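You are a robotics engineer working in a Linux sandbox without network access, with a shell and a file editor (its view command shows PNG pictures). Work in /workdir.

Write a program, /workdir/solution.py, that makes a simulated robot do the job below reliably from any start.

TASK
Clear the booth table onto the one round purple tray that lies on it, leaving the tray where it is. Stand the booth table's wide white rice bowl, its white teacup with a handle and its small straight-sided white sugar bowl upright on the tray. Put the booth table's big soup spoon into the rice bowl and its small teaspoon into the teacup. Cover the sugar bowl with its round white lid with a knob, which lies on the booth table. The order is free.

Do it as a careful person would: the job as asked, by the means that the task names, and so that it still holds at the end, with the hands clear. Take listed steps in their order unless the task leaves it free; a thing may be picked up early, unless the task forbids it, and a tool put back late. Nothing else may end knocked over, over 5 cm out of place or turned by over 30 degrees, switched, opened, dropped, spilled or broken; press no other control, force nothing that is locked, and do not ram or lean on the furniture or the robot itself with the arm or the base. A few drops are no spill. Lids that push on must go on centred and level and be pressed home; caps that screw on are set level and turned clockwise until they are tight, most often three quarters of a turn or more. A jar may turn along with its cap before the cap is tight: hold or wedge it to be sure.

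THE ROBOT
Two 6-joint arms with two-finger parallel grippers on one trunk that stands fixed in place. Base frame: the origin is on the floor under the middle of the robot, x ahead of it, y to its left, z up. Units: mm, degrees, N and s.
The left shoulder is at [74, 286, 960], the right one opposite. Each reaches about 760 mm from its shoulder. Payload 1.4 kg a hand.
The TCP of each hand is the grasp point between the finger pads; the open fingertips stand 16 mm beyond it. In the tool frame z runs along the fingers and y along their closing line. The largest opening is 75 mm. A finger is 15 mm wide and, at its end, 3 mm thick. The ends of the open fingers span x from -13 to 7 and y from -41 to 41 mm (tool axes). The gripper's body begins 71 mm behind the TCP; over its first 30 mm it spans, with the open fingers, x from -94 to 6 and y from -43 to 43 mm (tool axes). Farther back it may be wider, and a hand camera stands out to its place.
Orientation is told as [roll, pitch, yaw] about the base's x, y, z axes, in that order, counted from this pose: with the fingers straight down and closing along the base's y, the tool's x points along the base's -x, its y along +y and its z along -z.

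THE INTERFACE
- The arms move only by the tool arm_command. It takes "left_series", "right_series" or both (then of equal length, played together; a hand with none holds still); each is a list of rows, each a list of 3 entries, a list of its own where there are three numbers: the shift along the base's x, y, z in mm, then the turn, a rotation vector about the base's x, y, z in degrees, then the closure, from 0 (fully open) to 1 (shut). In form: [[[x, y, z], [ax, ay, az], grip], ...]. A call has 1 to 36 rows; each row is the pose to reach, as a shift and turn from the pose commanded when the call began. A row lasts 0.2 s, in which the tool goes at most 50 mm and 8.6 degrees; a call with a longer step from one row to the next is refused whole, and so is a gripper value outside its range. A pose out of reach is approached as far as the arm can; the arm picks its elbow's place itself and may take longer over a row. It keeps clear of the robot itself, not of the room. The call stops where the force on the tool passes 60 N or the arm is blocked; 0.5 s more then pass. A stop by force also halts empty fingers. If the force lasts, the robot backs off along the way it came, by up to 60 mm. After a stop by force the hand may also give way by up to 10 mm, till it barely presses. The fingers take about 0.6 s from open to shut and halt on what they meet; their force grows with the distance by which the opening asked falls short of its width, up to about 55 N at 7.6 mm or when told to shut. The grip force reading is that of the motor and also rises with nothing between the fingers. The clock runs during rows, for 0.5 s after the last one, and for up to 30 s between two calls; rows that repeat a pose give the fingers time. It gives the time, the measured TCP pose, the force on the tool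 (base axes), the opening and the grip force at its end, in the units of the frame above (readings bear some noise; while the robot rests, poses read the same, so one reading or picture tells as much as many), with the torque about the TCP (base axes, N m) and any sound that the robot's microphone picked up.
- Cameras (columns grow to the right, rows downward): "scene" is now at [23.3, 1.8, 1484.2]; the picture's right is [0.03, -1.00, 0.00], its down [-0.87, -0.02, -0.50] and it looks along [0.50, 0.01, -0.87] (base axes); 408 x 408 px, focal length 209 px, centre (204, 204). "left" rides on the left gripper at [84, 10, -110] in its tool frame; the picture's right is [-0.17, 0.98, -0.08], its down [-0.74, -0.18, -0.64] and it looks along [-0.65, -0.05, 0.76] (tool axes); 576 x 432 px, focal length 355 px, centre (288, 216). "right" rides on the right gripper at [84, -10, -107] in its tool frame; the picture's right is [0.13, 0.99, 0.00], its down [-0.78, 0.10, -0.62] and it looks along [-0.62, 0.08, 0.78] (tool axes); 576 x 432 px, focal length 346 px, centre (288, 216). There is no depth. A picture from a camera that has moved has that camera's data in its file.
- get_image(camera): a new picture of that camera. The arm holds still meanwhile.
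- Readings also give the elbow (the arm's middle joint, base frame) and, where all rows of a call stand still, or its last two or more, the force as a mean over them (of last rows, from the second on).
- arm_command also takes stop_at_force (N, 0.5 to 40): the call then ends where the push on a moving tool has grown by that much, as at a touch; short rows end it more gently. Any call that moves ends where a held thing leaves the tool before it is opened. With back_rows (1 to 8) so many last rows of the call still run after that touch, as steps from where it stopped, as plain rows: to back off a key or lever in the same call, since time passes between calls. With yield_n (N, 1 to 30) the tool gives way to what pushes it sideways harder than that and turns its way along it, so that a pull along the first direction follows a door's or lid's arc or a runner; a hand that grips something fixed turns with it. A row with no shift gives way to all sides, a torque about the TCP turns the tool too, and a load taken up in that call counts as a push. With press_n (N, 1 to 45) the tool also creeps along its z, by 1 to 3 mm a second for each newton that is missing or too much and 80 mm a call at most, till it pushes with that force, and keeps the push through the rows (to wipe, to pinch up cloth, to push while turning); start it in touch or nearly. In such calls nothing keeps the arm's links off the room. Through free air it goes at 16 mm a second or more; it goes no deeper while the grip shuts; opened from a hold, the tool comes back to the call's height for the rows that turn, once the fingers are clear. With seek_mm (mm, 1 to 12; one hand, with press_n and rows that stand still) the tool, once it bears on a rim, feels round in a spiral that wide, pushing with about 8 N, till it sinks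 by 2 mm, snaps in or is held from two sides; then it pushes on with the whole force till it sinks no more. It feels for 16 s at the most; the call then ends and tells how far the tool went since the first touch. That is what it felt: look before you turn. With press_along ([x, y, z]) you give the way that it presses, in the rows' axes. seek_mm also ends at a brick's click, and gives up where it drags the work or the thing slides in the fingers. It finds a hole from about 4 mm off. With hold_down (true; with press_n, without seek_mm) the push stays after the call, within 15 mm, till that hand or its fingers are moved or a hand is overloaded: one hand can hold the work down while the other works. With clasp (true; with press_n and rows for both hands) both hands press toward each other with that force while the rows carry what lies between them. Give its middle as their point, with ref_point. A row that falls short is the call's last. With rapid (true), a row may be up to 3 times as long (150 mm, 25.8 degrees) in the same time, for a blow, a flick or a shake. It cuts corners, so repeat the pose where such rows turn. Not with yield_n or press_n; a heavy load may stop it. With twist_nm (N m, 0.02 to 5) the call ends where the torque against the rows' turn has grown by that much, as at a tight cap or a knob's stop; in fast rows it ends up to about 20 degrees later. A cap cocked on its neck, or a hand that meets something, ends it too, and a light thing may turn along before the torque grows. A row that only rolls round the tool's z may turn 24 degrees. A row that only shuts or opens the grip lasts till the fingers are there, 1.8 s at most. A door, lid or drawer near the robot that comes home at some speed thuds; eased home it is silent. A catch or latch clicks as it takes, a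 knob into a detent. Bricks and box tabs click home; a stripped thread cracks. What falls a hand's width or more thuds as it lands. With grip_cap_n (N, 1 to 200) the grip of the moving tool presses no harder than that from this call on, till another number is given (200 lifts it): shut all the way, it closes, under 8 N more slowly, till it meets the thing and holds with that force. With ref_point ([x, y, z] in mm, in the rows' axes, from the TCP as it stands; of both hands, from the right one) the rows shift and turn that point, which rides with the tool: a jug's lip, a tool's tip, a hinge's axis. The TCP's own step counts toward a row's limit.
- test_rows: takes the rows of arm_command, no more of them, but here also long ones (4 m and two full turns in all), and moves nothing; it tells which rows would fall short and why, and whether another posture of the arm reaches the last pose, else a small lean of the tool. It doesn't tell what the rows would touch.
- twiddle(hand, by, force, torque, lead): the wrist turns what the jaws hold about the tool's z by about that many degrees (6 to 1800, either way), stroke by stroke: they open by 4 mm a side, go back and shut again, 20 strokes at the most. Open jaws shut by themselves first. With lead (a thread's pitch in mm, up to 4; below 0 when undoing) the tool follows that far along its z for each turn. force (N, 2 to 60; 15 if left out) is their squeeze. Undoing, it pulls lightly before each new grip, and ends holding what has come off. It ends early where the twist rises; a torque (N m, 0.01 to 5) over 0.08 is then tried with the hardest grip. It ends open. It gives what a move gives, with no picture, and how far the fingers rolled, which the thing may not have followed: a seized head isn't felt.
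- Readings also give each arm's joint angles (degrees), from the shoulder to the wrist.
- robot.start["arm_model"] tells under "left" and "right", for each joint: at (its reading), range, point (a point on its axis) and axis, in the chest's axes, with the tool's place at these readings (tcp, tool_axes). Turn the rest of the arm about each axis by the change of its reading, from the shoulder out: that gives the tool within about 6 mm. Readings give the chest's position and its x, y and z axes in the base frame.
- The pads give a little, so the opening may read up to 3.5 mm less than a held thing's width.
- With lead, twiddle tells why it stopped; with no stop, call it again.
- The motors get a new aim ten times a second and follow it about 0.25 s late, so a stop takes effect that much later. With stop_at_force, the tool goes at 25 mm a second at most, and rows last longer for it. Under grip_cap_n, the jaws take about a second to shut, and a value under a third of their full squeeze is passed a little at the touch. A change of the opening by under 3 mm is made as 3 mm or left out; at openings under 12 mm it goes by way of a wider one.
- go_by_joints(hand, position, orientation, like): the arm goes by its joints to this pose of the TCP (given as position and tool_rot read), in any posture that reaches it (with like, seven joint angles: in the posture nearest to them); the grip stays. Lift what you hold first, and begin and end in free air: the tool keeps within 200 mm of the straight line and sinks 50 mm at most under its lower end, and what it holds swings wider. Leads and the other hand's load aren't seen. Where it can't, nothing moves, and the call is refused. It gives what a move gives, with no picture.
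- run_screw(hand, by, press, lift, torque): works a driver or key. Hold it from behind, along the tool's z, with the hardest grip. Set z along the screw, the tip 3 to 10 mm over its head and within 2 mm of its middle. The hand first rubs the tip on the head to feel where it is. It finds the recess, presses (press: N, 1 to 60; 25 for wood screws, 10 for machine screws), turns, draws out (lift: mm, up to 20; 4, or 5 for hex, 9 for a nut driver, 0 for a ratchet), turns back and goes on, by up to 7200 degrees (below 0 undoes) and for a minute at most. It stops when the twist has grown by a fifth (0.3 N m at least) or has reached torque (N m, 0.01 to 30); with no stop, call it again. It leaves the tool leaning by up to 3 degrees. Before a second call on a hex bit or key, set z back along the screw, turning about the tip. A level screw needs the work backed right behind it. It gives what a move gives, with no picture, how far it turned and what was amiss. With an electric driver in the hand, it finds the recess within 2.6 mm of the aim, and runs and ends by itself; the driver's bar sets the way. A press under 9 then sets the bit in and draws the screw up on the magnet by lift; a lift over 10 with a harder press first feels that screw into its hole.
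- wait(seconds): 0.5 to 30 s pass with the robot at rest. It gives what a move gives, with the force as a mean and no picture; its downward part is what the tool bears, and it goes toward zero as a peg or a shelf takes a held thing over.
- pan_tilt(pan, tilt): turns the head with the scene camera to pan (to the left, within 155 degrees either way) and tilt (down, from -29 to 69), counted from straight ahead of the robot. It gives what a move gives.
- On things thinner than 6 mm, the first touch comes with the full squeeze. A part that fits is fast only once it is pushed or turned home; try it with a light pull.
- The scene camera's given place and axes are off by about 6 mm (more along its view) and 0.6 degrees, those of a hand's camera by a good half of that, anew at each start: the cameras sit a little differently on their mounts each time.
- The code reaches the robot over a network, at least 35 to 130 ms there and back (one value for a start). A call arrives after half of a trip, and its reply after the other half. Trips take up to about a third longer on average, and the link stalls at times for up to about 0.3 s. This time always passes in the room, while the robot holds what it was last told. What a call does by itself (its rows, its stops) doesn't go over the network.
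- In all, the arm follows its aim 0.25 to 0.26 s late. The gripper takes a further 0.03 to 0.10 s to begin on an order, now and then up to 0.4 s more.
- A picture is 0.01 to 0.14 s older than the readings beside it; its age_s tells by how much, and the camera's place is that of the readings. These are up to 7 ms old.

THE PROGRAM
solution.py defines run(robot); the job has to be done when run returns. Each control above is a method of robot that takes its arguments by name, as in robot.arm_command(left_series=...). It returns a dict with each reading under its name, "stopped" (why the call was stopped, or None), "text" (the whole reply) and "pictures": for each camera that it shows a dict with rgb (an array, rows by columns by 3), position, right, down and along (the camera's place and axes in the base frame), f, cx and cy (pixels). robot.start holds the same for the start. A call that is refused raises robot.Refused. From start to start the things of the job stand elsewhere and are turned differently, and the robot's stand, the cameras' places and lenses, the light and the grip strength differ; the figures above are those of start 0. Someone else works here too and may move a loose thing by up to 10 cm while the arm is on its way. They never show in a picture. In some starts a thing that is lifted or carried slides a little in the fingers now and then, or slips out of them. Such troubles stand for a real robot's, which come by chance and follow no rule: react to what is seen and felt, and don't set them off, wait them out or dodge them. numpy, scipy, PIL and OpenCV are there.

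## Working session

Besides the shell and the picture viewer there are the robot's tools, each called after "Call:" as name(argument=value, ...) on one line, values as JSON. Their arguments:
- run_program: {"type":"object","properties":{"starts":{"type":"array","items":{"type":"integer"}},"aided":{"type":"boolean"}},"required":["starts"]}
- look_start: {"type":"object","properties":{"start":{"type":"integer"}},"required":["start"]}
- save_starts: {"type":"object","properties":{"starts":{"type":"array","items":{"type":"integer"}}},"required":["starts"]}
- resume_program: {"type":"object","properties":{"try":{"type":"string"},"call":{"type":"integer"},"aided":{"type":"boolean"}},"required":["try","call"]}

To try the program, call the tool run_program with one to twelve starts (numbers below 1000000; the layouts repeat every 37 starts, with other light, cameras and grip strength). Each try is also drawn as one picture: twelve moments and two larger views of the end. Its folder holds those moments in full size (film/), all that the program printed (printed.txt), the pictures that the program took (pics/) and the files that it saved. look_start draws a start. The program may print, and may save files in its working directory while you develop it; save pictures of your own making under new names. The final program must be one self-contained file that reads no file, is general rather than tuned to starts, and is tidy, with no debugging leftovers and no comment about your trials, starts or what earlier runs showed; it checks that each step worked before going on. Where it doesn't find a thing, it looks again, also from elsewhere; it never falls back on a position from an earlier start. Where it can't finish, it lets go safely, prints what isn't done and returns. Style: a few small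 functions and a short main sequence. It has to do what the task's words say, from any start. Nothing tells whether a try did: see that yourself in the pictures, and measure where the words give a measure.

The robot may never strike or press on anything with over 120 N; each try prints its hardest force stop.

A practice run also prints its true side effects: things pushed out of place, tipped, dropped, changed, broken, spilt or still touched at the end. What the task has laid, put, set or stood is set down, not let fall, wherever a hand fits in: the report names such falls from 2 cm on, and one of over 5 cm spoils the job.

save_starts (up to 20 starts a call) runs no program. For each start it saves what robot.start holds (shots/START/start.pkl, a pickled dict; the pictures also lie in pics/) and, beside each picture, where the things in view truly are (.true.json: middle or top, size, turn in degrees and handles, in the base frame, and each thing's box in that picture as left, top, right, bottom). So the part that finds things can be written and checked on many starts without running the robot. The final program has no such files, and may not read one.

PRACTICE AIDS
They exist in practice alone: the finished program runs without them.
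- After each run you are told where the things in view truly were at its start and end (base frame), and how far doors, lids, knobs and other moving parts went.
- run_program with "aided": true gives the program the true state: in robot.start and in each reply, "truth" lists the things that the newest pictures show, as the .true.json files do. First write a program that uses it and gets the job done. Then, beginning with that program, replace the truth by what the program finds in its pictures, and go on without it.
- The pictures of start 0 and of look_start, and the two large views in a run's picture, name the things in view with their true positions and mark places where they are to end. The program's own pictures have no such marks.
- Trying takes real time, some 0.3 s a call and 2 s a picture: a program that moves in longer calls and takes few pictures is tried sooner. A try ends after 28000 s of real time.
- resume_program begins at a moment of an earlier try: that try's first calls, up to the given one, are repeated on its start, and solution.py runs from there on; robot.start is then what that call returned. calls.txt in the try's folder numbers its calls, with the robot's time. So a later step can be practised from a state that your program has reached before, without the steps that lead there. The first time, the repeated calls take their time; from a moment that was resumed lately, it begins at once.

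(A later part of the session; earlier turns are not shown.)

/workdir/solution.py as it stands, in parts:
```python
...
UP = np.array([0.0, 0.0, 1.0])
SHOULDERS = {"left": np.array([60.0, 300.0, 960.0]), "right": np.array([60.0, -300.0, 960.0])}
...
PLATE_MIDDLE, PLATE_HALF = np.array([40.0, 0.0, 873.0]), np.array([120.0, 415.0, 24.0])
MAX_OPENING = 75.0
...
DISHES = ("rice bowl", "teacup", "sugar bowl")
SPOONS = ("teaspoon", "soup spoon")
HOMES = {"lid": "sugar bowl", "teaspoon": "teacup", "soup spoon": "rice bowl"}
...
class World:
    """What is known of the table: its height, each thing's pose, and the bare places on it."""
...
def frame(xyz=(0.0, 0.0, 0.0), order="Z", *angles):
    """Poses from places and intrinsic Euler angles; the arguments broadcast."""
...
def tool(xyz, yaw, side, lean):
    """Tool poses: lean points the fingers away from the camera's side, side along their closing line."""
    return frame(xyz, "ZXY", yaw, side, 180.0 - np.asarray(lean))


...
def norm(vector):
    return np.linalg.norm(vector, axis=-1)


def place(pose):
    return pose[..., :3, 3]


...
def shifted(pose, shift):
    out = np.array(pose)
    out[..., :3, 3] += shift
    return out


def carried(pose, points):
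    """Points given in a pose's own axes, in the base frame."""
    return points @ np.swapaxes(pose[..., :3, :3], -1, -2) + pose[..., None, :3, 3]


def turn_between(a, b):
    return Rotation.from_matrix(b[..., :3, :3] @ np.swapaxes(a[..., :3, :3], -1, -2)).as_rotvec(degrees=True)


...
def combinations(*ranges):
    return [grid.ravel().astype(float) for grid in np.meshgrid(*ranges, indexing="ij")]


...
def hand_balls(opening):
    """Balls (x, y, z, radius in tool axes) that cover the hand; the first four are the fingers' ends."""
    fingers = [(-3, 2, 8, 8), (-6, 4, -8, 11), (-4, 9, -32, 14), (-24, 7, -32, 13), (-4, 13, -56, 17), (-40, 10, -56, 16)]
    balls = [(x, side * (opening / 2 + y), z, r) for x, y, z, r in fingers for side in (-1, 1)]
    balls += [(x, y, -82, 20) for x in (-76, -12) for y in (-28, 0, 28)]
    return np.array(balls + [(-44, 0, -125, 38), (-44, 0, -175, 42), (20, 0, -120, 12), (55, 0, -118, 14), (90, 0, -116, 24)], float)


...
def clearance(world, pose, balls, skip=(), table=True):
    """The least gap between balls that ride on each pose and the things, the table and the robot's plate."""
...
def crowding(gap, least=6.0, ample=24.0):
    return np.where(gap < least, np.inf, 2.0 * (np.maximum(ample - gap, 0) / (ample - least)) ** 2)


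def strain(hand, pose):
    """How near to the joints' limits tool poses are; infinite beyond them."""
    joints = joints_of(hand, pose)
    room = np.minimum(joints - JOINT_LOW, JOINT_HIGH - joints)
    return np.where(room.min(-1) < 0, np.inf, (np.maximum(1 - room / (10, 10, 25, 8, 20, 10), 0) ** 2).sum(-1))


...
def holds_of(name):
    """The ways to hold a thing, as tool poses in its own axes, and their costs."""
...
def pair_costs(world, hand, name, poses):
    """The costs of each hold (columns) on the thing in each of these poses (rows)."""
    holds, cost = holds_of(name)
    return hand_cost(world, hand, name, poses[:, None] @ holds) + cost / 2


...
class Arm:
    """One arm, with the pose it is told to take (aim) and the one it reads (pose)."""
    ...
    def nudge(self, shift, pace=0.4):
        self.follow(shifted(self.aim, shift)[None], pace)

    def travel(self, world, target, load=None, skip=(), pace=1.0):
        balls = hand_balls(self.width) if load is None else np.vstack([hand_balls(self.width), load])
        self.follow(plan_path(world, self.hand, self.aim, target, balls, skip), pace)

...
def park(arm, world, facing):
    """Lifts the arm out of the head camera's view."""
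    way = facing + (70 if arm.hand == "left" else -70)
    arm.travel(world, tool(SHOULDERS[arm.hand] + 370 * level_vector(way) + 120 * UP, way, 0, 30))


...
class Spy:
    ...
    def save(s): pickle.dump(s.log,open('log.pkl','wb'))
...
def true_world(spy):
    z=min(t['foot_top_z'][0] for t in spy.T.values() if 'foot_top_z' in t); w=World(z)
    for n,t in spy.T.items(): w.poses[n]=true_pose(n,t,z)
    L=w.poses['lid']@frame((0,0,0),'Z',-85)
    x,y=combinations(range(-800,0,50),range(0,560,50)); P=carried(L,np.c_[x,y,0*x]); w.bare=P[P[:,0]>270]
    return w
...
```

View /workdir/v/a.png

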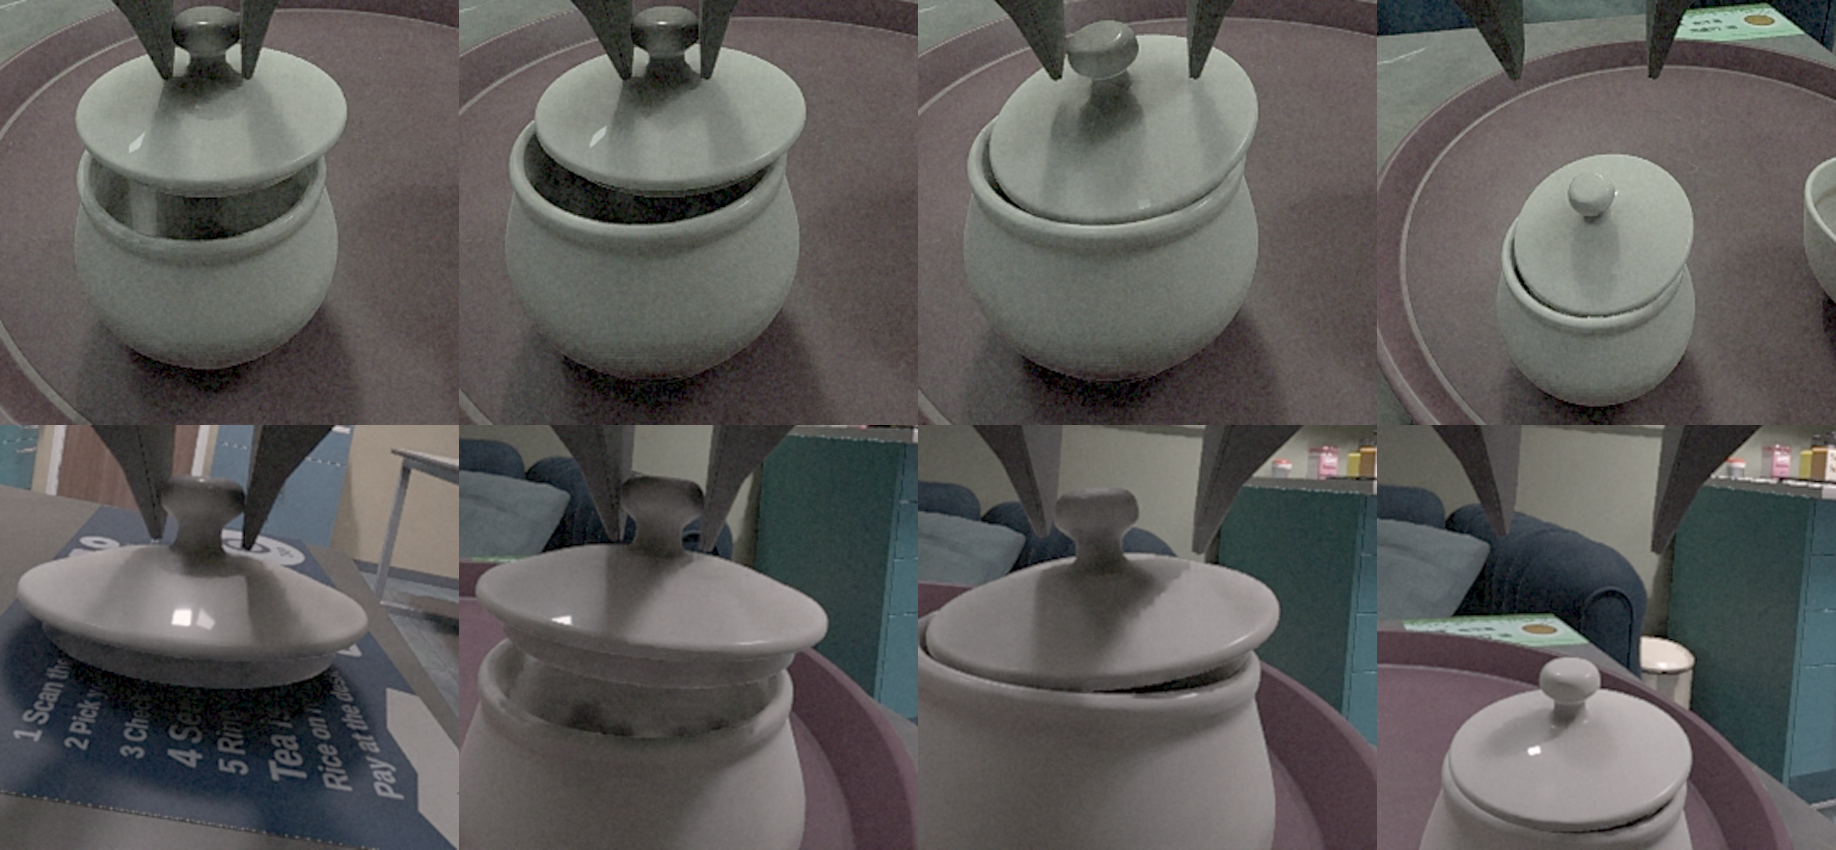

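```bash
cd /workdir; cat > e4.py <<'E'
def plan_look(world, hand, focus, point, like=None):
    yaw, side, lean = combinations(range(0, 360, 15), range(-40, 41, 10), range(-30, 41, 10))
    poses = tool(point, yaw, side, lean) @ frame(-focus[1])
    sight = poses[:, :3, :3] @ (focus[1] - focus[0]) / norm(focus[1] - focus[0])
    cost = 0.3 * strain(hand, poses) + crowding(clearance(world, poses, hand_balls(MAX_OPENING)), 15.0, 40.0) + 4 * (1 + sight[:, 2])
    line = carried(poses, np.linspace(*focus, 12))
    cost += crowding(norm(np.maximum(np.abs(line - PLATE_MIDDLE) - PLATE_HALF, 0)).min(1), 10.0, 60.0)
    if like is not None:
        cost += (norm(turn_between(like, poses)) / 90) ** 2
    return cost.min(), poses[cost.argmin()]
def run(robot):
    spy=Spy(robot)
    try: main(spy)
    finally: spy.save()
def main(robot):
    rng=np.random.default_rng(int(robot.start['pictures']['scene']['f']*10))
    arms={h:Arm(robot,h) for h in SHOULDERS}; J=[]
    for h,a in arms.items():
        c=robot.start['pictures'][h]; ray=c['along']-0.23*c['down']
        a.focus=carried(np.linalg.inv(a.pose),np.array([c['position'],c['position']+290*ray/norm(ray)]))
    facing=robot.start['head pan, tilt'][0]
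    for a in arms.values(): park(a,World(990),facing)
    robot.pan_tilt(pan=facing,tilt=60)
    robot.get_image(camera='scene')
    for name in DISHES+tuple(HOMES):
        w=true_world(robot)
        if name not in w.poses: continue
        C={h:pair_costs(w,h,name,w.poses[name][None])[0] for h in arms}
        C={h:0.3*c+rng.random(len(c)) for h,c in C.items()}
        h=min(C,key=lambda h:(C[h].min(),norm(SHOULDERS[h]-place(w.poses[name])))); a=arms[h]; good=np.isfinite(C[h].min())
        g=w.poses[name]@holds_of(name)[0][C[h].argmin()]
        c,look=plan_look(w,h,a.focus,place(w.poses[name])+(60 if name in DISHES else 10)*UP+rng.normal(0,10,3)*(1,1,0),g if good else None)
        try:
            a.opening=75; a.travel(w,look); robot.tag=name+' far'; robot.get_image(camera=h)
            if good:
                a.opening=36; a.travel(w,shifted(g,(20 if name in SPOONS else 35)*UP)); robot.tag=name+' near'; robot.get_image(camera=h)
                a.nudge(40*UP)
            park(a,w,facing)
        except Failed as e: print(name,e)
E
cat src/{a_head,b_plan,c_arm,dev}.py e4.py > solution.py
```

```text
(no output)
```

Call:
run_program(starts=[1,2,3,4,6,7,9,10,13,15,20,26], aided=true)

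```text
start 1: the program ran to its end; ended at 81 s after 37 calls; force stops 0; side effects: none; picture: runs/008_start1/film.png
truly, at the start (base frame, mm): used rice bowl middle [481.0, 14.0, 785.0], turned 119.0 degrees; tray top [726.0, -125.0, 759.0], turned 48.0 degrees; used teacup middle [370.0, -56.0, 786.0], turned 161.0 degrees; sugar bowl middle [474.0, -260.0, 787.0], turned -34.0 degrees; sugar bowl lid middle [583.0, -373.0, 773.0], turned 39.0 degrees; used soup spoon middle [438.0, 206.0, 764.0], turned -5.0 degrees; teaspoon middle [204.0, 51.0, 762.0], turned 5.0 degrees
truly, at the end (base frame, mm): used rice bowl middle [481.0, 14.0, 785.0], turned 119.0 degrees; tray top [726.0, -125.0, 759.0], turned 48.0 degrees; used teacup middle [370.0, -56.0, 786.0], turned 161.0 degrees; sugar bowl middle [474.0, -260.0, 787.0], turned -34.0 degrees; sugar bowl lid middle [583.0, -373.0, 773.0], turned 39.0 degrees; used soup spoon middle [419.0, 114.0, 764.0], turned 6.0 degrees; teaspoon middle [204.0, 51.0, 762.0], turned 5.0 degrees

start 2: the program ran to its end; ended at 88 s after 40 calls; force stops 0; side effects: none; picture: runs/008_start2/film.png
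truly, at the start (base frame, mm): used rice bowl middle [496.0, -242.0, 782.0], turned 135.0 degrees; tray top [772.0, -111.0, 756.0], turned 21.0 degrees; used teacup middle [342.0, -109.0, 783.0], turned -46.0 degrees; sugar bowl middle [411.0, 6.0, 785.0], turned 30.0 degrees; sugar bowl lid middle [599.0, -382.0, 771.0], turned 39.0 degrees; used soup spoon middle [606.0, 233.0, 761.0], turned 64.0 degrees; teaspoon middle [198.0, 188.0, 759.0], turned 153.0 degrees
truly, at the end (base frame, mm): used rice bowl middle [496.0, -242.0, 782.0], turned 135.0 degrees; tray top [772.0, -111.0, 756.0], turned 21.0 degrees; used teacup middle [342.0, -109.0, 783.0], turned -46.0 degrees; sugar bowl middle [411.0, 6.0, 785.0], turned 30.0 degrees; sugar bowl lid middle [599.0, -382.0, 771.0], turned 39.0 degrees; used soup spoon middle [606.0, 233.0, 761.0], turned 64.0 degrees; teaspoon middle [198.0, 188.0, 759.0], turned 153.0 degrees
truly, parts that move: call button slides from 0 (shut) to 3 (open) mm: -0 at the start, -0 to -0 on the way, -0 at the end

start 3: the program ran to its end; ended at 74 s after 37 calls; force stops 0; side effects: none; picture: runs/008_start3/film.png
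truly, at the start (base frame, mm): used rice bowl middle [431.0, 197.0, 790.0], turned 12.0 degrees; tray top [753.0, 6.0, 764.0], turned 53.0 degrees; used teacup middle [329.0, 55.0, 791.0], turned 5.0 degrees; sugar bowl middle [524.0, -163.0, 792.0], turned -126.0 degrees; sugar bowl lid middle [636.0, -262.0, 778.0], turned 48.0 degrees; used soup spoon middle [504.0, 328.0, 769.0], turned 32.0 degrees; teaspoon middle [260.0, 193.0, 767.0], turned 17.0 degrees; ordering sticker middle [642.0, -291.0, 760.0], turned -37.0 degrees
truly, at the end (base frame, mm): used rice bowl middle [431.0, 197.0, 790.0], turned 12.0 degrees; tray top [753.0, 6.0, 764.0], turned 53.0 degrees; used teacup middle [329.0, 55.0, 791.0], turned 5.0 degrees; sugar bowl middle [524.0, -163.0, 792.0], turned -126.0 degrees; sugar bowl lid middle [636.0, -262.0, 778.0], turned 48.0 degrees; used soup spoon middle [504.0, 328.0, 769.0], turned 32.0 degrees; teaspoon middle [260.0, 193.0, 767.0], turned 17.0 degrees

start 4: the program ran to its end; ended at 80 s after 40 calls; force stops 0; side effects: none; picture: runs/008_start4/film.png
truly, at the start (base frame, mm): used rice bowl middle [426.0, -157.0, 770.0], turned 37.0 degrees; tray top [727.0, -4.0, 744.0], turned 34.0 degrees; used teacup middle [277.0, 53.0, 771.0], turned -179.0 degrees; sugar bowl middle [378.0, 170.0, 773.0], turned 1.0 degrees; sugar bowl lid middle [594.0, -280.0, 759.0], turned 46.0 degrees; used soup spoon middle [591.0, 306.0, 749.0], turned -103.0 degrees; teaspoon middle [224.0, 247.0, 747.0], turned -146.0 degrees; ordering sticker middle [598.0, -310.0, 740.0], turned -38.0 degrees
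truly, at the end (base frame, mm): used rice bowl middle [502.0, -151.0, 770.0], turned 37.0 degrees; tray top [727.0, -4.0, 744.0], turned 34.0 degrees; used teacup middle [277.0, 53.0, 771.0], turned -179.0 degrees; sugar bowl middle [378.0, 170.0, 773.0], turned 1.0 degrees; sugar bowl lid middle [594.0, -280.0, 759.0], turned 46.0 degrees; used soup spoon middle [591.0, 306.0, 749.0], turned -103.0 degrees; teaspoon middle [224.0, 247.0, 747.0], turned -146.0 degrees

start 6: the program ran to its end; ended at 77 s after 37 calls; force stops 0; side effects: none; picture: runs/008_start6/film.png
truly, at the start (base frame, mm): used rice bowl middle [392.0, -172.0, 771.0], turned 0.0 degrees; tray top [666.0, -11.0, 745.0], turned 52.0 degrees; used teacup middle [340.0, -59.0, 772.0], turned 38.0 degrees; sugar bowl middle [316.0, 105.0, 774.0], turned 149.0 degrees; sugar bowl lid middle [518.0, -284.0, 760.0], turned 43.0 degrees; used soup spoon middle [357.0, 298.0, 750.0], turned -67.0 degrees; teaspoon middle [223.0, 200.0, 748.0], turned 7.0 degrees; ordering sticker middle [521.0, -314.0, 741.0], turned -41.0 degrees
truly, at the end (base frame, mm): used rice bowl middle [392.0, -172.0, 771.0], turned 0.0 degrees; tray top [666.0, -11.0, 745.0], turned 52.0 degrees; used teacup middle [340.0, -59.0, 772.0], turned 38.0 degrees; sugar bowl middle [316.0, 105.0, 774.0], turned 149.0 degrees; sugar bowl lid middle [518.0, -284.0, 760.0], turned 43.0 degrees; used soup spoon middle [357.0, 298.0, 750.0], turned -67.0 degrees; teaspoon middle [223.0, 200.0, 748.0], turned 7.0 degrees

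start 7: the program ran to its end; ended at 86 s after 37 calls; force stops 0; side effects: none; picture: runs/008_start7/film.png
truly, at the start (base frame, mm): used rice bowl middle [418.0, -265.0, 786.0], turned 38.0 degrees; tray top [703.0, -99.0, 760.0], turned 24.0 degrees; used teacup middle [435.0, 142.0, 787.0], turned 140.0 degrees; sugar bowl middle [315.0, -17.0, 789.0], turned 39.0 degrees; sugar bowl lid middle [527.0, -373.0, 775.0], turned 38.0 degrees; used soup spoon middle [599.0, 149.0, 765.0], turned 29.0 degrees; teaspoon middle [214.0, 74.0, 763.0], turned 30.0 degrees; ordering sticker middle [527.0, -404.0, 756.0], turned -46.0 degrees
truly, at the end (base frame, mm): used rice bowl middle [418.0, -265.0, 786.0], turned 38.0 degrees; tray top [703.0, -99.0, 760.0], turned 24.0 degrees; used teacup middle [435.0, 142.0, 787.0], turned 140.0 degrees; sugar bowl middle [315.0, -17.0, 789.0], turned 39.0 degrees; sugar bowl lid middle [527.0, -373.0, 775.0], turned 38.0 degrees; used soup spoon middle [599.0, 149.0, 765.0], turned 29.0 degrees; teaspoon middle [214.0, 74.0, 763.0], turned 30.0 degrees

start 9: the program ran to its end; ended at 88 s after 37 calls; force stops 0; side effects: none; picture: runs/008_start9/film.png
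truly, at the start (base frame, mm): used rice bowl middle [631.0, 247.0, 785.0], turned 89.0 degrees; used teacup middle [475.0, 266.0, 786.0], turned 47.0 degrees; sugar bowl middle [310.0, 340.0, 788.0], turned -12.0 degrees; sugar bowl lid middle [762.0, 273.0, 774.0], turned 95.0 degrees; used soup spoon middle [310.0, 215.0, 764.0], turned 173.0 degrees
truly, at the end (base frame, mm): used rice bowl middle [631.0, 247.0, 785.0], turned 89.0 degrees; tray top [653.0, 551.0, 759.0], turned 78.0 degrees; used teacup middle [475.0, 266.0, 786.0], turned 47.0 degrees; sugar bowl middle [310.0, 340.0, 788.0], turned -12.0 degrees; sugar bowl lid middle [762.0, 273.0, 774.0], turned 95.0 degrees; used soup spoon middle [310.0, 215.0, 764.0], turned 173.0 degrees; teaspoon middle [263.0, 569.0, 762.0], turned 103.0 degrees

start 10: the program ran to its end; ended at 79 s after 37 calls; force stops 0; side effects: none; picture: runs/008_start10/film.png
truly, at the start (base frame, mm): used rice bowl middle [446.0, -183.0, 783.0], turned -113.0 degrees; tray top [709.0, -40.0, 757.0], turned 50.0 degrees; used teacup middle [450.0, 171.0, 784.0], turned -91.0 degrees; sugar bowl middle [319.0, 57.0, 785.0], turned 56.0 degrees; sugar bowl lid middle [559.0, -286.0, 771.0], turned 38.0 degrees; used soup spoon middle [540.0, 363.0, 762.0], turned 136.0 degrees; teaspoon middle [192.0, 201.0, 760.0], turned -6.0 degrees; ordering sticker middle [559.0, -317.0, 753.0], turned -46.0 degrees
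truly, at the end (base frame, mm): used rice bowl middle [446.0, -183.0, 783.0], turned -113.0 degrees; tray top [709.0, -40.0, 757.0], turned 50.0 degrees; used teacup middle [450.0, 171.0, 784.0], turned -91.0 degrees; sugar bowl middle [319.0, 57.0, 785.0], turned 56.0 degrees; sugar bowl lid middle [559.0, -286.0, 771.0], turned 38.0 degrees; used soup spoon middle [540.0, 363.0, 762.0], turned 136.0 degrees; teaspoon middle [192.0, 201.0, 760.0], turned -6.0 degrees

start 13: the program ran to its end; ended at 81 s after 37 calls; force stops 0; side effects: none; picture: runs/008_start13/film.png
truly, at the start (base frame, mm): used rice bowl middle [429.0, -106.0, 770.0], turned 56.0 degrees; tray top [685.0, 83.0, 744.0], turned -135.0 degrees; used teacup middle [304.0, 36.0, 771.0], turned -123.0 degrees; sugar bowl middle [392.0, 141.0, 773.0], turned -46.0 degrees; sugar bowl lid middle [569.0, -222.0, 759.0], turned 51.0 degrees; used soup spoon middle [521.0, 336.0, 749.0], turned -147.0 degrees; teaspoon middle [223.0, 314.0, 747.0], turned -18.0 degrees; ordering sticker middle [576.0, -252.0, 740.0], turned -34.0 degrees
truly, at the end (base frame, mm): used rice bowl middle [429.0, -106.0, 770.0], turned 56.0 degrees; tray top [685.0, 83.0, 744.0], turned -135.0 degrees; used teacup middle [304.0, 36.0, 771.0], turned -123.0 degrees; sugar bowl middle [392.0, 141.0, 773.0], turned -46.0 degrees; sugar bowl lid middle [569.0, -222.0, 759.0], turned 51.0 degrees; used soup spoon middle [521.0, 336.0, 749.0], turned -147.0 degrees; teaspoon middle [223.0, 314.0, 747.0], turned -18.0 degrees

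start 15: the program ran to its end; ended at 90 s after 40 calls; force stops 0; side effects: none; picture: runs/008_start15/film.png
truly, at the start (base frame, mm): used rice bowl middle [257.0, -549.0, 781.0], turned -75.0 degrees; tray top [555.0, -727.0, 755.0], turned -9.0 degrees; used teacup middle [409.0, -307.0, 782.0], turned 76.0 degrees; sugar bowl middle [269.0, -337.0, 783.0], turned -105.0 degrees; used soup spoon middle [564.0, -278.0, 760.0], turned 168.0 degrees; teaspoon middle [345.0, -129.0, 758.0], turned -29.0 degrees; silk rose middle [398.0, 590.0, 860.0], turned -2.0 degrees; bud vase middle [394.0, 589.0, 819.0], turned 0.0 degrees; bamboo caddy middle [513.0, 595.0, 771.0], turned 0.0 degrees
truly, at the end (base frame, mm): used rice bowl middle [257.0, -549.0, 781.0], turned -75.0 degrees; tray top [555.0, -727.0, 755.0], turned -9.0 degrees; used teacup middle [409.0, -307.0, 782.0], turned 76.0 degrees; sugar bowl middle [269.0, -337.0, 783.0], turned -105.0 degrees; sugar bowl lid middle [257.0, -746.0, 769.0], turned 0.0 degrees; used soup spoon middle [564.0, -278.0, 760.0], turned 168.0 degrees; teaspoon middle [345.0, -129.0, 758.0], turned -29.0 degrees; silk rose middle [398.0, 590.0, 860.0], turned -2.0 degrees; bud vase middle [394.0, 589.0, 819.0], turned 0.0 degrees; bamboo caddy middle [513.0, 595.0, 771.0], turned 0.0 degrees; napkin box middle [532.0, 650.0, 781.0], turned 1.0 degrees; table number middle [641.0, 630.0, 819.0], turned 90.0 degrees

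start 20: the program ran to its end; ended at 88 s after 40 calls; force stops 0; side effects: none; picture: runs/008_start20/film.png
truly, at the start (base frame, mm): used rice bowl middle [182.0, -631.0, 772.0], turned -140.0 degrees; tray top [496.0, -723.0, 746.0], turned -5.0 degrees; used teacup middle [204.0, -477.0, 773.0], turned 80.0 degrees; sugar bowl middle [406.0, -335.0, 774.0], turned -139.0 degrees; sugar bowl lid middle [186.0, -789.0, 760.0], turned -2.0 degrees; used soup spoon middle [516.0, -268.0, 751.0], turned -92.0 degrees; teaspoon middle [347.0, -168.0, 749.0], turned -47.0 degrees; ordering sticker middle [166.0, -813.0, 742.0], turned -87.0 degrees
truly, at the end (base frame, mm): used rice bowl middle [182.0, -631.0, 772.0], turned -140.0 degrees; tray top [496.0, -723.0, 746.0], turned -5.0 degrees; used teacup middle [204.0, -477.0, 773.0], turned 80.0 degrees; sugar bowl middle [406.0, -335.0, 774.0], turned -139.0 degrees; sugar bowl lid middle [186.0, -789.0, 760.0], turned -2.0 degrees; used soup spoon middle [516.0, -268.0, 751.0], turned -92.0 degrees; teaspoon middle [347.0, -168.0, 749.0], turned -47.0 degrees; bud vase middle [374.0, 539.0, 810.0], turned -2.0 degrees; toothpick holder lid middle [570.0, 449.0, 807.0], turned -2.0 degrees; bamboo caddy middle [494.0, 541.0, 762.0], turned -2.0 degrees; toothpick holder middle [570.0, 449.0, 774.0], turned -2.0 degrees

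start 26: the program ran to its end; ended at 75 s after 32 calls; force stops 0; side effects: none; picture: runs/008_start26/film.png
truly, at the start (base frame, mm): used rice bowl middle [500.0, -197.0, 783.0], turned 36.0 degrees; used teacup middle [300.0, -200.0, 784.0], turned 151.0 degrees; sugar bowl middle [271.0, -443.0, 785.0], turned -14.0 degrees; sugar bowl lid middle [274.0, -612.0, 771.0], turned 0.0 degrees; used soup spoon middle [680.0, -215.0, 762.0], turned 84.0 degrees; teaspoon middle [419.0, 39.0, 760.0], turned -42.0 degrees; ordering sticker middle [255.0, -636.0, 753.0], turned -84.0 degrees; serving tray middle [585.0, -576.0, 767.0], turned 76.0 degrees
truly, at the end (base frame, mm): used rice bowl middle [500.0, -197.0, 783.0], turned 36.0 degrees; tray top [585.0, -576.0, 757.0], turned 76.0 degrees; used teacup middle [300.0, -200.0, 784.0], turned 151.0 degrees; sugar bowl middle [271.0, -443.0, 785.0], turned -14.0 degrees; sugar bowl lid middle [274.0, -612.0, 771.0], turned 0.0 degrees; used soup spoon middle [680.0, -215.0, 762.0], turned 84.0 degrees; teaspoon middle [419.0, 39.0, 760.0], turned -42.0 degrees; toothpick holder lid middle [601.0, 642.0, 818.0], turned 0.0 degrees; ordering sticker middle [255.0, -636.0, 753.0], turned -84.0 degrees; toothpick holder middle [601.0, 642.0, 785.0], turned 0.0 degrees; bamboo caddy middle [521.0, 731.0, 773.0], turned 0.0 degrees; napkin box middle [540.0, 786.0, 784.0], turned 1.0 degrees
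teaspoon the right arm was held up (it fell short)
```

```bash
cd /workdir && ls && wc -l src/* && cat src/a_head.py
```

```text
base.py
e1.py
e2.py
e3.py
e4.py
kin.py
mont.py
pics
runs
shots
showlog.py
simplan.py
solution.py
src
start0
truth.py
v
vis.py
  173 src/a_head.py
  228 src/b_plan.py
   83 src/c_arm.py
   41 src/dev.py
  525 total
"""Clears the booth table onto its tray: three dishes, the sugar bowl's lid and two spoons.

Lengths are in mm, angles in degrees; poses are 4x4 matrices in the base frame.
"""
import itertools
from dataclasses import dataclass, field

import cv2
import numpy as np
from scipy import ndimage, optimize
from scipy.spatial.transform import Rotation

UP = np.array([0.0, 0.0, 1.0])
SHOULDERS = {"left": np.array([60.0, 300.0, 960.0]), "right": np.array([60.0, -300.0, 960.0])}
SHOULDER_OUT, UPPER_ARM, FOREARM, WRIST, ELBOW_BEND = 20.0, 264.0, 252.2, 74.0, 13.76
WRIST_IN_TOOL = np.array([-44.0, 0.0, -166.3])
JOINT_LOW = np.array([-145.0, -85.0, 27.0, -87.0, -85.0, -117.0])
JOINT_HIGH = np.array([145.0, 115.0, 168.0, 87.0, 85.0, 117.0])
PLATE_MIDDLE, PLATE_HALF = np.array([40.0, 0.0, 873.0]), np.array([120.0, 415.0, 24.0])
MAX_OPENING = 75.0


@dataclass(frozen=True)
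class Round:
    """A round thing: the radius and height of its rim, its widest radius and its top."""
    rim: float
    height: float
    radius: float
    top: float
    flare: float = 0.0


@dataclass(frozen=True)
class Spoon:
    """A spoon lies along its x axis, head ahead; pitch and seat tell how it rests in its dish."""
    length: float
    head: tuple
    grip_at: float
    pitch: float
    seat: tuple


SHAPES = {
    "tray": Round(200.0, 28.0, 202.0, 29.0),
    "rice bowl": Round(60.5, 59.0, 62.5, 60.0, flare=18.0),
    "teacup": Round(41.3, 60.5, 43.0, 62.0, flare=5.0),
    "sugar bowl": Round(36.7, 63.0, 44.5, 65.0),
    "lid": Round(39.0, 9.0, 39.0, 36.0),
    "teaspoon": Spoon(140.0, (23.0, 14.0), -30.0, 52.0, (2.0, 33.0)),
    "soup spoon": Spoon(177.0, (24.0, 22.0), -42.0, 35.0, (5.0, 28.0)),
}
DISHES = ("rice bowl", "teacup", "sugar bowl")
SPOONS = ("teaspoon", "soup spoon")
HOMES = {"lid": "sugar bowl", "teaspoon": "teacup", "soup spoon": "rice bowl"}
TRAY_FLOOR, TRAY_USABLE = 4.0, 126.0
LID_SEAT, KNOB_HEIGHT = 58.0, 31.0


class Failed(Exception):
    """A step did not work."""


@dataclass
class World:
    """What is known of the table: its height, each thing's pose, and the bare places on it."""
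    table: float
    poses: dict = field(default_factory=dict)
    bare: np.ndarray = None


# ---------------------------------------------------------------- geometry

def frame(xyz=(0.0, 0.0, 0.0), order="Z", *angles):
    """Poses from places and intrinsic Euler angles; the arguments broadcast."""
    xyz = np.asarray(xyz, float)
    *angles, _ = np.broadcast_arrays(*(angles or (0.0,)), xyz[..., 0])
    turn = Rotation.from_euler(order, np.stack(angles, -1).reshape(-1, len(order)), degrees=True)
    out = np.zeros(angles[0].shape + (4, 4))
    out[..., :3, :3] = turn.as_matrix().reshape(angles[0].shape + (3, 3))
    out[..., :3, 3], out[..., 3, 3] = xyz, 1.0
    return out


def tool(xyz, yaw, side, lean):
    """Tool poses: lean points the fingers away from the camera's side, side along their closing line."""
    return frame(xyz, "ZXY", yaw, side, 180.0 - np.asarray(lean))


def tool_angles(pose):
    yaw, side, pitch = Rotation.from_matrix(pose[:3, :3]).as_euler("ZXY", degrees=True)
    return np.array([yaw, side, wrap(180.0 - pitch)])


def wrap(angle):
    return (angle + 180.0) % 360.0 - 180.0


def heading(vector):
    return np.degrees(np.arctan2(vector[..., 1], vector[..., 0]))


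def level_vector(angle):
    angle = np.radians(angle)
    return np.stack([np.cos(angle), np.sin(angle), np.zeros_like(angle)], -1)


def norm(vector):
    return np.linalg.norm(vector, axis=-1)


def place(pose):
    return pose[..., :3, 3]


def apart(a, b):
    """The level distance between two poses."""
    return norm(a[..., :2, 3] - b[..., :2, 3])


def shifted(pose, shift):
    out = np.array(pose)
    out[..., :3, 3] += shift
    return out


def carried(pose, points):
    """Points given in a pose's own axes, in the base frame."""
    return points @ np.swapaxes(pose[..., :3, :3], -1, -2) + pose[..., None, :3, 3]


def turn_between(a, b):
    return Rotation.from_matrix(b[..., :3, :3] @ np.swapaxes(a[..., :3, :3], -1, -2)).as_rotvec(degrees=True)


def stepped(pose, shift, turn):
    out = shifted(pose, shift)
    out[:3, :3] = Rotation.from_rotvec(turn, degrees=True).as_matrix() @ pose[:3, :3]
    return out


def combinations(*ranges):
    return [grid.ravel().astype(float) for grid in np.meshgrid(*ranges, indexing="ij")]


def joints_of(hand, pose):
    """The joint angles for tool poses; beyond reach the elbow comes out straight."""
    x, y, z = (pose[..., :3, k] for k in range(3))
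    wrist = place(pose) + pose[..., :3, :3] @ WRIST_IN_TOOL - SHOULDERS[hand]
    out = level_vector(heading(wrist))
    pitch = np.arctan2((z * out).sum(-1), z[..., 2]) % (2 * np.pi)
    swing = np.arcsin(np.clip((z * np.cross(UP, out)).sum(-1), -1, 1))
    back = np.cos(pitch)[..., None] * out - np.sin(pitch)[..., None] * UP
    roll = np.arctan2((back * y).sum(-1), (back * x).sum(-1))
    far = norm(wrist[..., :2]) - SHOULDER_OUT - WRIST * np.sin(pitch)
    high = wrist[..., 2] - WRIST * np.cos(pitch)
    bend = np.arccos(np.clip((far ** 2 + high ** 2 - UPPER_ARM ** 2 - FOREARM ** 2) / (2 * UPPER_ARM * FOREARM), -1, 1))
    shoulder = np.arctan2(far, high) - np.arctan2(FOREARM * np.sin(bend), UPPER_ARM + FOREARM * np.cos(bend))
    elbow = bend + np.radians(ELBOW_BEND)
    return np.degrees(np.stack([np.radians(heading(wrist)), shoulder, elbow, pitch - shoulder - elbow, swing, roll], -1))


def pose_of(hand, joints):
    """The tool poses for joint angles."""
    base, shoulder, elbow, wrist, swing, roll = np.moveaxis(joints, -1, 0)
    return (frame(SHOULDERS[hand], "Z", base) @ frame((SHOULDER_OUT, 0, 0), "Y", shoulder)
            @ frame(UPPER_ARM * UP, "Y", elbow - ELBOW_BEND) @ frame(FOREARM * UP, "Y", wrist + ELBOW_BEND)
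            @ frame(WRIST * UP, "XZ", -swing, -roll) @ frame(-WRIST_IN_TOOL))


def within_reach(hand, pose):
    """The same poses, given way where a joint would pass its limit."""
    return pose_of(hand, np.clip(joints_of(hand, pose), JOINT_LOW, JOINT_HIGH))
```

```bash
cd /workdir && cat src/b_plan.py
```

```text
# ---------------------------------------------------------------- planning

def hand_balls(opening):
    """Balls (x, y, z, radius in tool axes) that cover the hand; the first four are the fingers' ends."""
    fingers = [(-3, 2, 8, 8), (-6, 4, -8, 11), (-4, 9, -32, 14), (-24, 7, -32, 13), (-4, 13, -56, 17), (-40, 10, -56, 16)]
    balls = [(x, side * (opening / 2 + y), z, r) for x, y, z, r in fingers for side in (-1, 1)]
    balls += [(x, y, -82, 20) for x in (-76, -12) for y in (-28, 0, 28)]
    return np.array(balls + [(-44, 0, -125, 38), (-44, 0, -175, 42), (20, 0, -120, 12), (55, 0, -118, 14), (90, 0, -116, 24)], float)


def thing_balls(name):
    """Balls (x, y, z, radius in its own axes) that cover a thing."""
    shape = SHAPES[name]
    if name in SPOONS:
        return np.array([(x * shape.length, 0, 9, 8) for x in np.linspace(-0.46, 0.4, 7)])
    ring = (shape.radius - 12) * level_vector(np.arange(0, 360, 30.0)) + (shape.top - 12) * UP
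    foot = 18 * level_vector(np.arange(0, 360, 90.0)) + 12 * UP
    handle = [(57, 0, 45), (50, 0, 30)] if name == "teacup" else np.empty((0, 3))
    if name == "lid":
        ring[:, 2] = 12
    return np.pad(np.vstack([ring, foot, handle]), ((0, 0), (0, 1)), constant_values=12)


def gap_to(name, pose, points):
    """The distances of points from a thing."""
    local, shape = (points - place(pose)) @ pose[:3, :3], SHAPES[name]
    if name in SPOONS:
        local[..., 0] -= np.clip(local[..., 0], -shape.length / 2, shape.length / 2)
        return norm(local - 6 * UP) - 12
    out, over = norm(local[..., :2]) - shape.radius, local[..., 2] - shape.top
    if name == "tray":
        out = np.abs(out + 7) - 7
    gap = np.hypot(np.maximum(out, 0), np.maximum(over, 0)) + np.minimum(np.maximum(out, over), 0)
    return np.minimum(gap, norm(local - (52, 0, 41)) - 18) if name == "teacup" else gap


def clearance(world, pose, balls, skip=(), table=True):
    """The least gap between balls that ride on each pose and the things, the table and the robot's plate."""
    points = carried(pose, balls[:, :3])
    gap = norm(np.maximum(np.abs(points - PLATE_MIDDLE) - PLATE_HALF, 0)) - 5
    if table:
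        gap = np.minimum(gap, points[..., 2] - world.table + 8)
    for name, where in world.poses.items():
        if name not in skip:
            gap = np.minimum(gap, gap_to(name, where, points))
    return (gap - balls[:, 3]).min(-1)


def crowding(gap, least=6.0, ample=24.0):
    return np.where(gap < least, np.inf, 2.0 * (np.maximum(ample - gap, 0) / (ample - least)) ** 2)


def strain(hand, pose):
    """How near to the joints' limits tool poses are; infinite beyond them."""
    joints = joints_of(hand, pose)
    room = np.minimum(joints - JOINT_LOW, JOINT_HIGH - joints)
    return np.where(room.min(-1) < 0, np.inf, (np.maximum(1 - room / (10, 10, 25, 8, 20, 10), 0) ** 2).sum(-1))


def hand_cost(world, hand, name, poses):
    """The cost of tool poses in which a hand takes or leaves the named thing."""
    cost = strain(hand, poses) + 0.3 * strain(hand, shifted(poses, 30 * UP))
    fit = np.isfinite(cost)
    balls = hand_balls(36.0)
    cost[fit] += crowding(np.minimum(clearance(world, poses[fit], balls[4:], (name,)),
                                     clearance(world, poses[fit], balls[:4], (name, HOMES.get(name)), table=False)))
    return cost


def holds_of(name):
    """The ways to hold a thing, as tool poses in its own axes, and their costs."""
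    shape = SHAPES[name]
    if name in SPOONS:
        yaw, lean = combinations((0, 180), range(-20, 41, 10))
        return tool((shape.grip_at, 0, 16), yaw, 0, lean), (lean / 35) ** 2
    if name == "lid":
        yaw, lean = combinations(range(0, 360, 15), range(-30, 56, 5))
        return tool(KNOB_HEIGHT * UP, yaw, 0, lean) @ frame((3, 0, -8)), (lean / 40) ** 2
    around, flip, lean = combinations(range(0, 360, 15), (-1, 1), (-25, -12, 0, 10, 20, 28, 35, 42, 48))
    point = (shape.rim - 6 * np.tan(np.radians(shape.flare))) * level_vector(around) + (shape.top - 6) * UP
    by_handle = (name == "teacup") & (np.abs(wrap(around)) < 60)
    return tool(point, around + 90 * flip, flip * shape.flare, lean) @ frame((4, 0, 0)), np.where(by_handle, np.inf, (lean / 40) ** 2)


def load_cost(world, name, poses):
    """The cost of leaving a thing in these poses, by how close it comes to others."""
    gap = clearance(world, poses, thing_balls(name), (name, HOMES.get(name)), table=False)
    return 0.3 * crowding(gap, 3.0, 15.0)


def seats_in(name, dish):
    """The poses in which a lid or spoon may be left on or in the dish with this pose, and their costs."""
    if name == "lid":
        yaw = np.arange(0, 360, 15.0)
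        return frame(place(dish) + LID_SEAT * UP, "Z", yaw), np.zeros(len(yaw))
    shape = SHAPES[name]
    yaw, steeper, roll = combinations(range(0, 360, 15), (0, 10), range(-60, 61, 15))
    head = place(dish) + shape.seat[0] * level_vector(yaw) + shape.seat[1] * UP
    poses = frame(head, "ZYX", yaw, shape.pitch + steeper, roll) @ frame((shape.head[0] - shape.length / 2, 0, -6))
    return poses, (roll / 35) ** 2 + steeper / 20


def standing(points, step=15):
    """Upright poses at these points, turned every way."""
    return frame(np.reshape(points, (-1, 1, 3)), "Z", np.arange(0, 360.0, step)).reshape(-1, 4, 4)


def pair_costs(world, hand, name, poses):
    """The costs of each hold (columns) on the thing in each of these poses (rows)."""
    holds, cost = holds_of(name)
    return hand_cost(world, hand, name, poses[:, None] @ holds) + cost / 2


@dataclass
class Move:
    """One hand takes a thing with a hold and leaves it in the goal pose."""
    cost: float
    name: str
    hand: str
    hold: np.ndarray
    goal: np.ndarray
    final: bool


RELAY_COST = 3.0


def plan_move(world, name, goals, goal_costs):
    """The best move to one of the goals, or else to a bare place from which a hand can take it there."""
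    holds, moves, take, leave = holds_of(name)[0], [], {}, {}
    goal_costs = goal_costs + load_cost(world, name, goals)
    for hand in SHOULDERS:
        take[hand] = pair_costs(world, hand, name, world.poses[name][None])[0]
        leave[hand] = pair_costs(world, hand, name, goals) + goal_costs[:, None]
        total = take[hand] + leave[hand]
        goal, hold = np.unravel_index(total.argmin(), total.shape)
        moves.append(Move(total.min(), name, hand, holds[hold], goals[goal], True))
    if min(move.cost for move in moves) > RELAY_COST + min(cost.min() for cost in leave.values()) and len(world.bare):
        stops = standing(world.bare, 30 if name in SPOONS else 90)
        there = {hand: pair_costs(world, hand, name, stops) for hand in SHOULDERS}
        onward = np.min([(there[hand] + leave[hand].min(0)).min(1) for hand in SHOULDERS], 0)
        onward = 1.5 * onward + crowding(clearance(world, stops, thing_balls(name), (name,), table=False), 20.0, 60.0)
        for hand in SHOULDERS:
            total = 0.5 * (take[hand] + there[hand]) + onward[:, None]
            stop, hold = np.unravel_index(total.argmin(), total.shape)
            moves.append(Move(total.min() + RELAY_COST, name, hand, holds[hold], stops[stop], False))
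    return min(moves, key=lambda move: move.cost)


def slot_costs(world, dish, slots):
    """How hard it is to stand a dish at each slot and to bring its lid or spoon there."""
    bare, total = World(world.table, {"tray": world.poses["tray"]}), 0.0
    extra = next(name for name, home in HOMES.items() if home == dish)
    seats, seat_costs = seats_in(extra, np.eye(4))
    every = len(seats) if extra == "lid" else 2
    for name, goals, costs in ((dish, np.eye(4)[None], np.zeros(1)), (extra, seats[::every], seat_costs[::every])):
        poses, options = (frame(slots)[:, None] @ goals).reshape(-1, 4, 4), []
        for hand in SHOULDERS:
            take = pair_costs(bare, hand, name, world.poses[name][None])[0] if name in world.poses else np.zeros(1)
            take = np.minimum(take if name in SPOONS else take.min(), RELAY_COST)
            leave = (pair_costs(bare, hand, name, poses) + take).min(1)
            options.append((leave.reshape(len(slots), -1) + costs).min(1))
        total = total + np.min(options, 0) * (2.0 if name == "lid" else 1.0)
    return total


def tray_slots(world):
    """The places on the half of the tray that faces the robot."""
    middle = place(world.poses["tray"])
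    angle, out = combinations(np.arange(-110, 111, 10), (TRAY_USABLE, 100, 70, 35))
    return middle + out[:, None] * level_vector(heading(-middle) + angle) + TRAY_FLOOR * UP


def share_tray(world, dishes):
    """A slot for each of the dishes, clear of the others and easy to reach."""
    slots = tray_slots(world)
    options = {dish: slots if dish in dishes else place(world.poses[dish])[None] for dish in DISHES}
    index = dict(zip(DISHES, np.ix_(*(range(len(options[dish])) for dish in DISHES))))
    total = sum(slot_costs(world, dish, slots)[index[dish]] for dish in dishes)
    for a, b in itertools.combinations(DISHES, 2):
        if a in dishes or b in dishes:
            gap = norm(options[a][index[a]] - options[b][index[b]]) - SHAPES[a].radius - SHAPES[b].radius
            total = total + crowding(gap, 14.0, 45.0)
    if not np.isfinite(total.min()):
        raise Failed("no room within reach on the tray")
    best = np.unravel_index(total.argmin(), total.shape)
    return {dish: options[dish][k] for dish, k in zip(DISHES, best) if dish in dishes}


def plan_dish(world, dishes):
    """The next move of a dish toward the tray; the one that will stand between the others goes first."""
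    slots = share_tray(world, dishes)
    middle = np.mean([slots.get(dish, place(world.poses[dish])) for dish in DISHES], 0)
    moves = [plan_move(world, dish, standing(slot), 0.0) for dish, slot in slots.items()]
    return min(moves, key=lambda move: move.cost + norm(slots[move.name] - middle) / 20)


def arc(hand, start, end, height):
    """Poses from start to end that swing round the shoulder at this height at least, without tipping the hand."""
    def terms(pose):
        offset = place(pose) - SHOULDERS[hand]
        yaw, side, lean = tool_angles(pose)
        return np.array([heading(offset), norm(offset[:2]), pose[2, 3], wrap(yaw - heading(offset)), side, lean])

    corners = np.array([terms(start), terms(start), terms(end), terms(end)])
    corners[1:3, 2] = np.maximum(corners[1:3, 2], height)
    way = np.vstack([np.linspace(corners[k], corners[k + 1], count) for k, count in enumerate((8, 48, 8))])
    points = SHOULDERS[hand] * (1, 1, 0) + way[:, 1:2] * level_vector(way[:, 0]) + way[:, 2:3] * UP
    return within_reach(hand, tool(points, way[:, 0] + way[:, 3], way[:, 4], way[:, 5]))


def plan_path(world, hand, start, end, balls, skip=()):
    """The lowest arc on which the hand and its load keep clear of everything."""
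    best, best_gap = None, -np.inf
    for height in np.arange(min(start[2, 3], end[2, 3]), 1101.0, 10.0):
        path = arc(hand, start, end, height)
        gaps = clearance(world, path, balls, skip)
        ends = min(gaps[:8].min() - min(gaps[0], 20), gaps[-8:].min() - min(gaps[-1], 20)) + 28
        gap = min(gaps[8:-8].min(), ends)
        if gap > best_gap + 1:
            best, best_gap = path, gap
        if gap > 22:
            break
    if best_gap < 3:
        raise Failed("no clear way for the %s hand" % hand)
    return best
```

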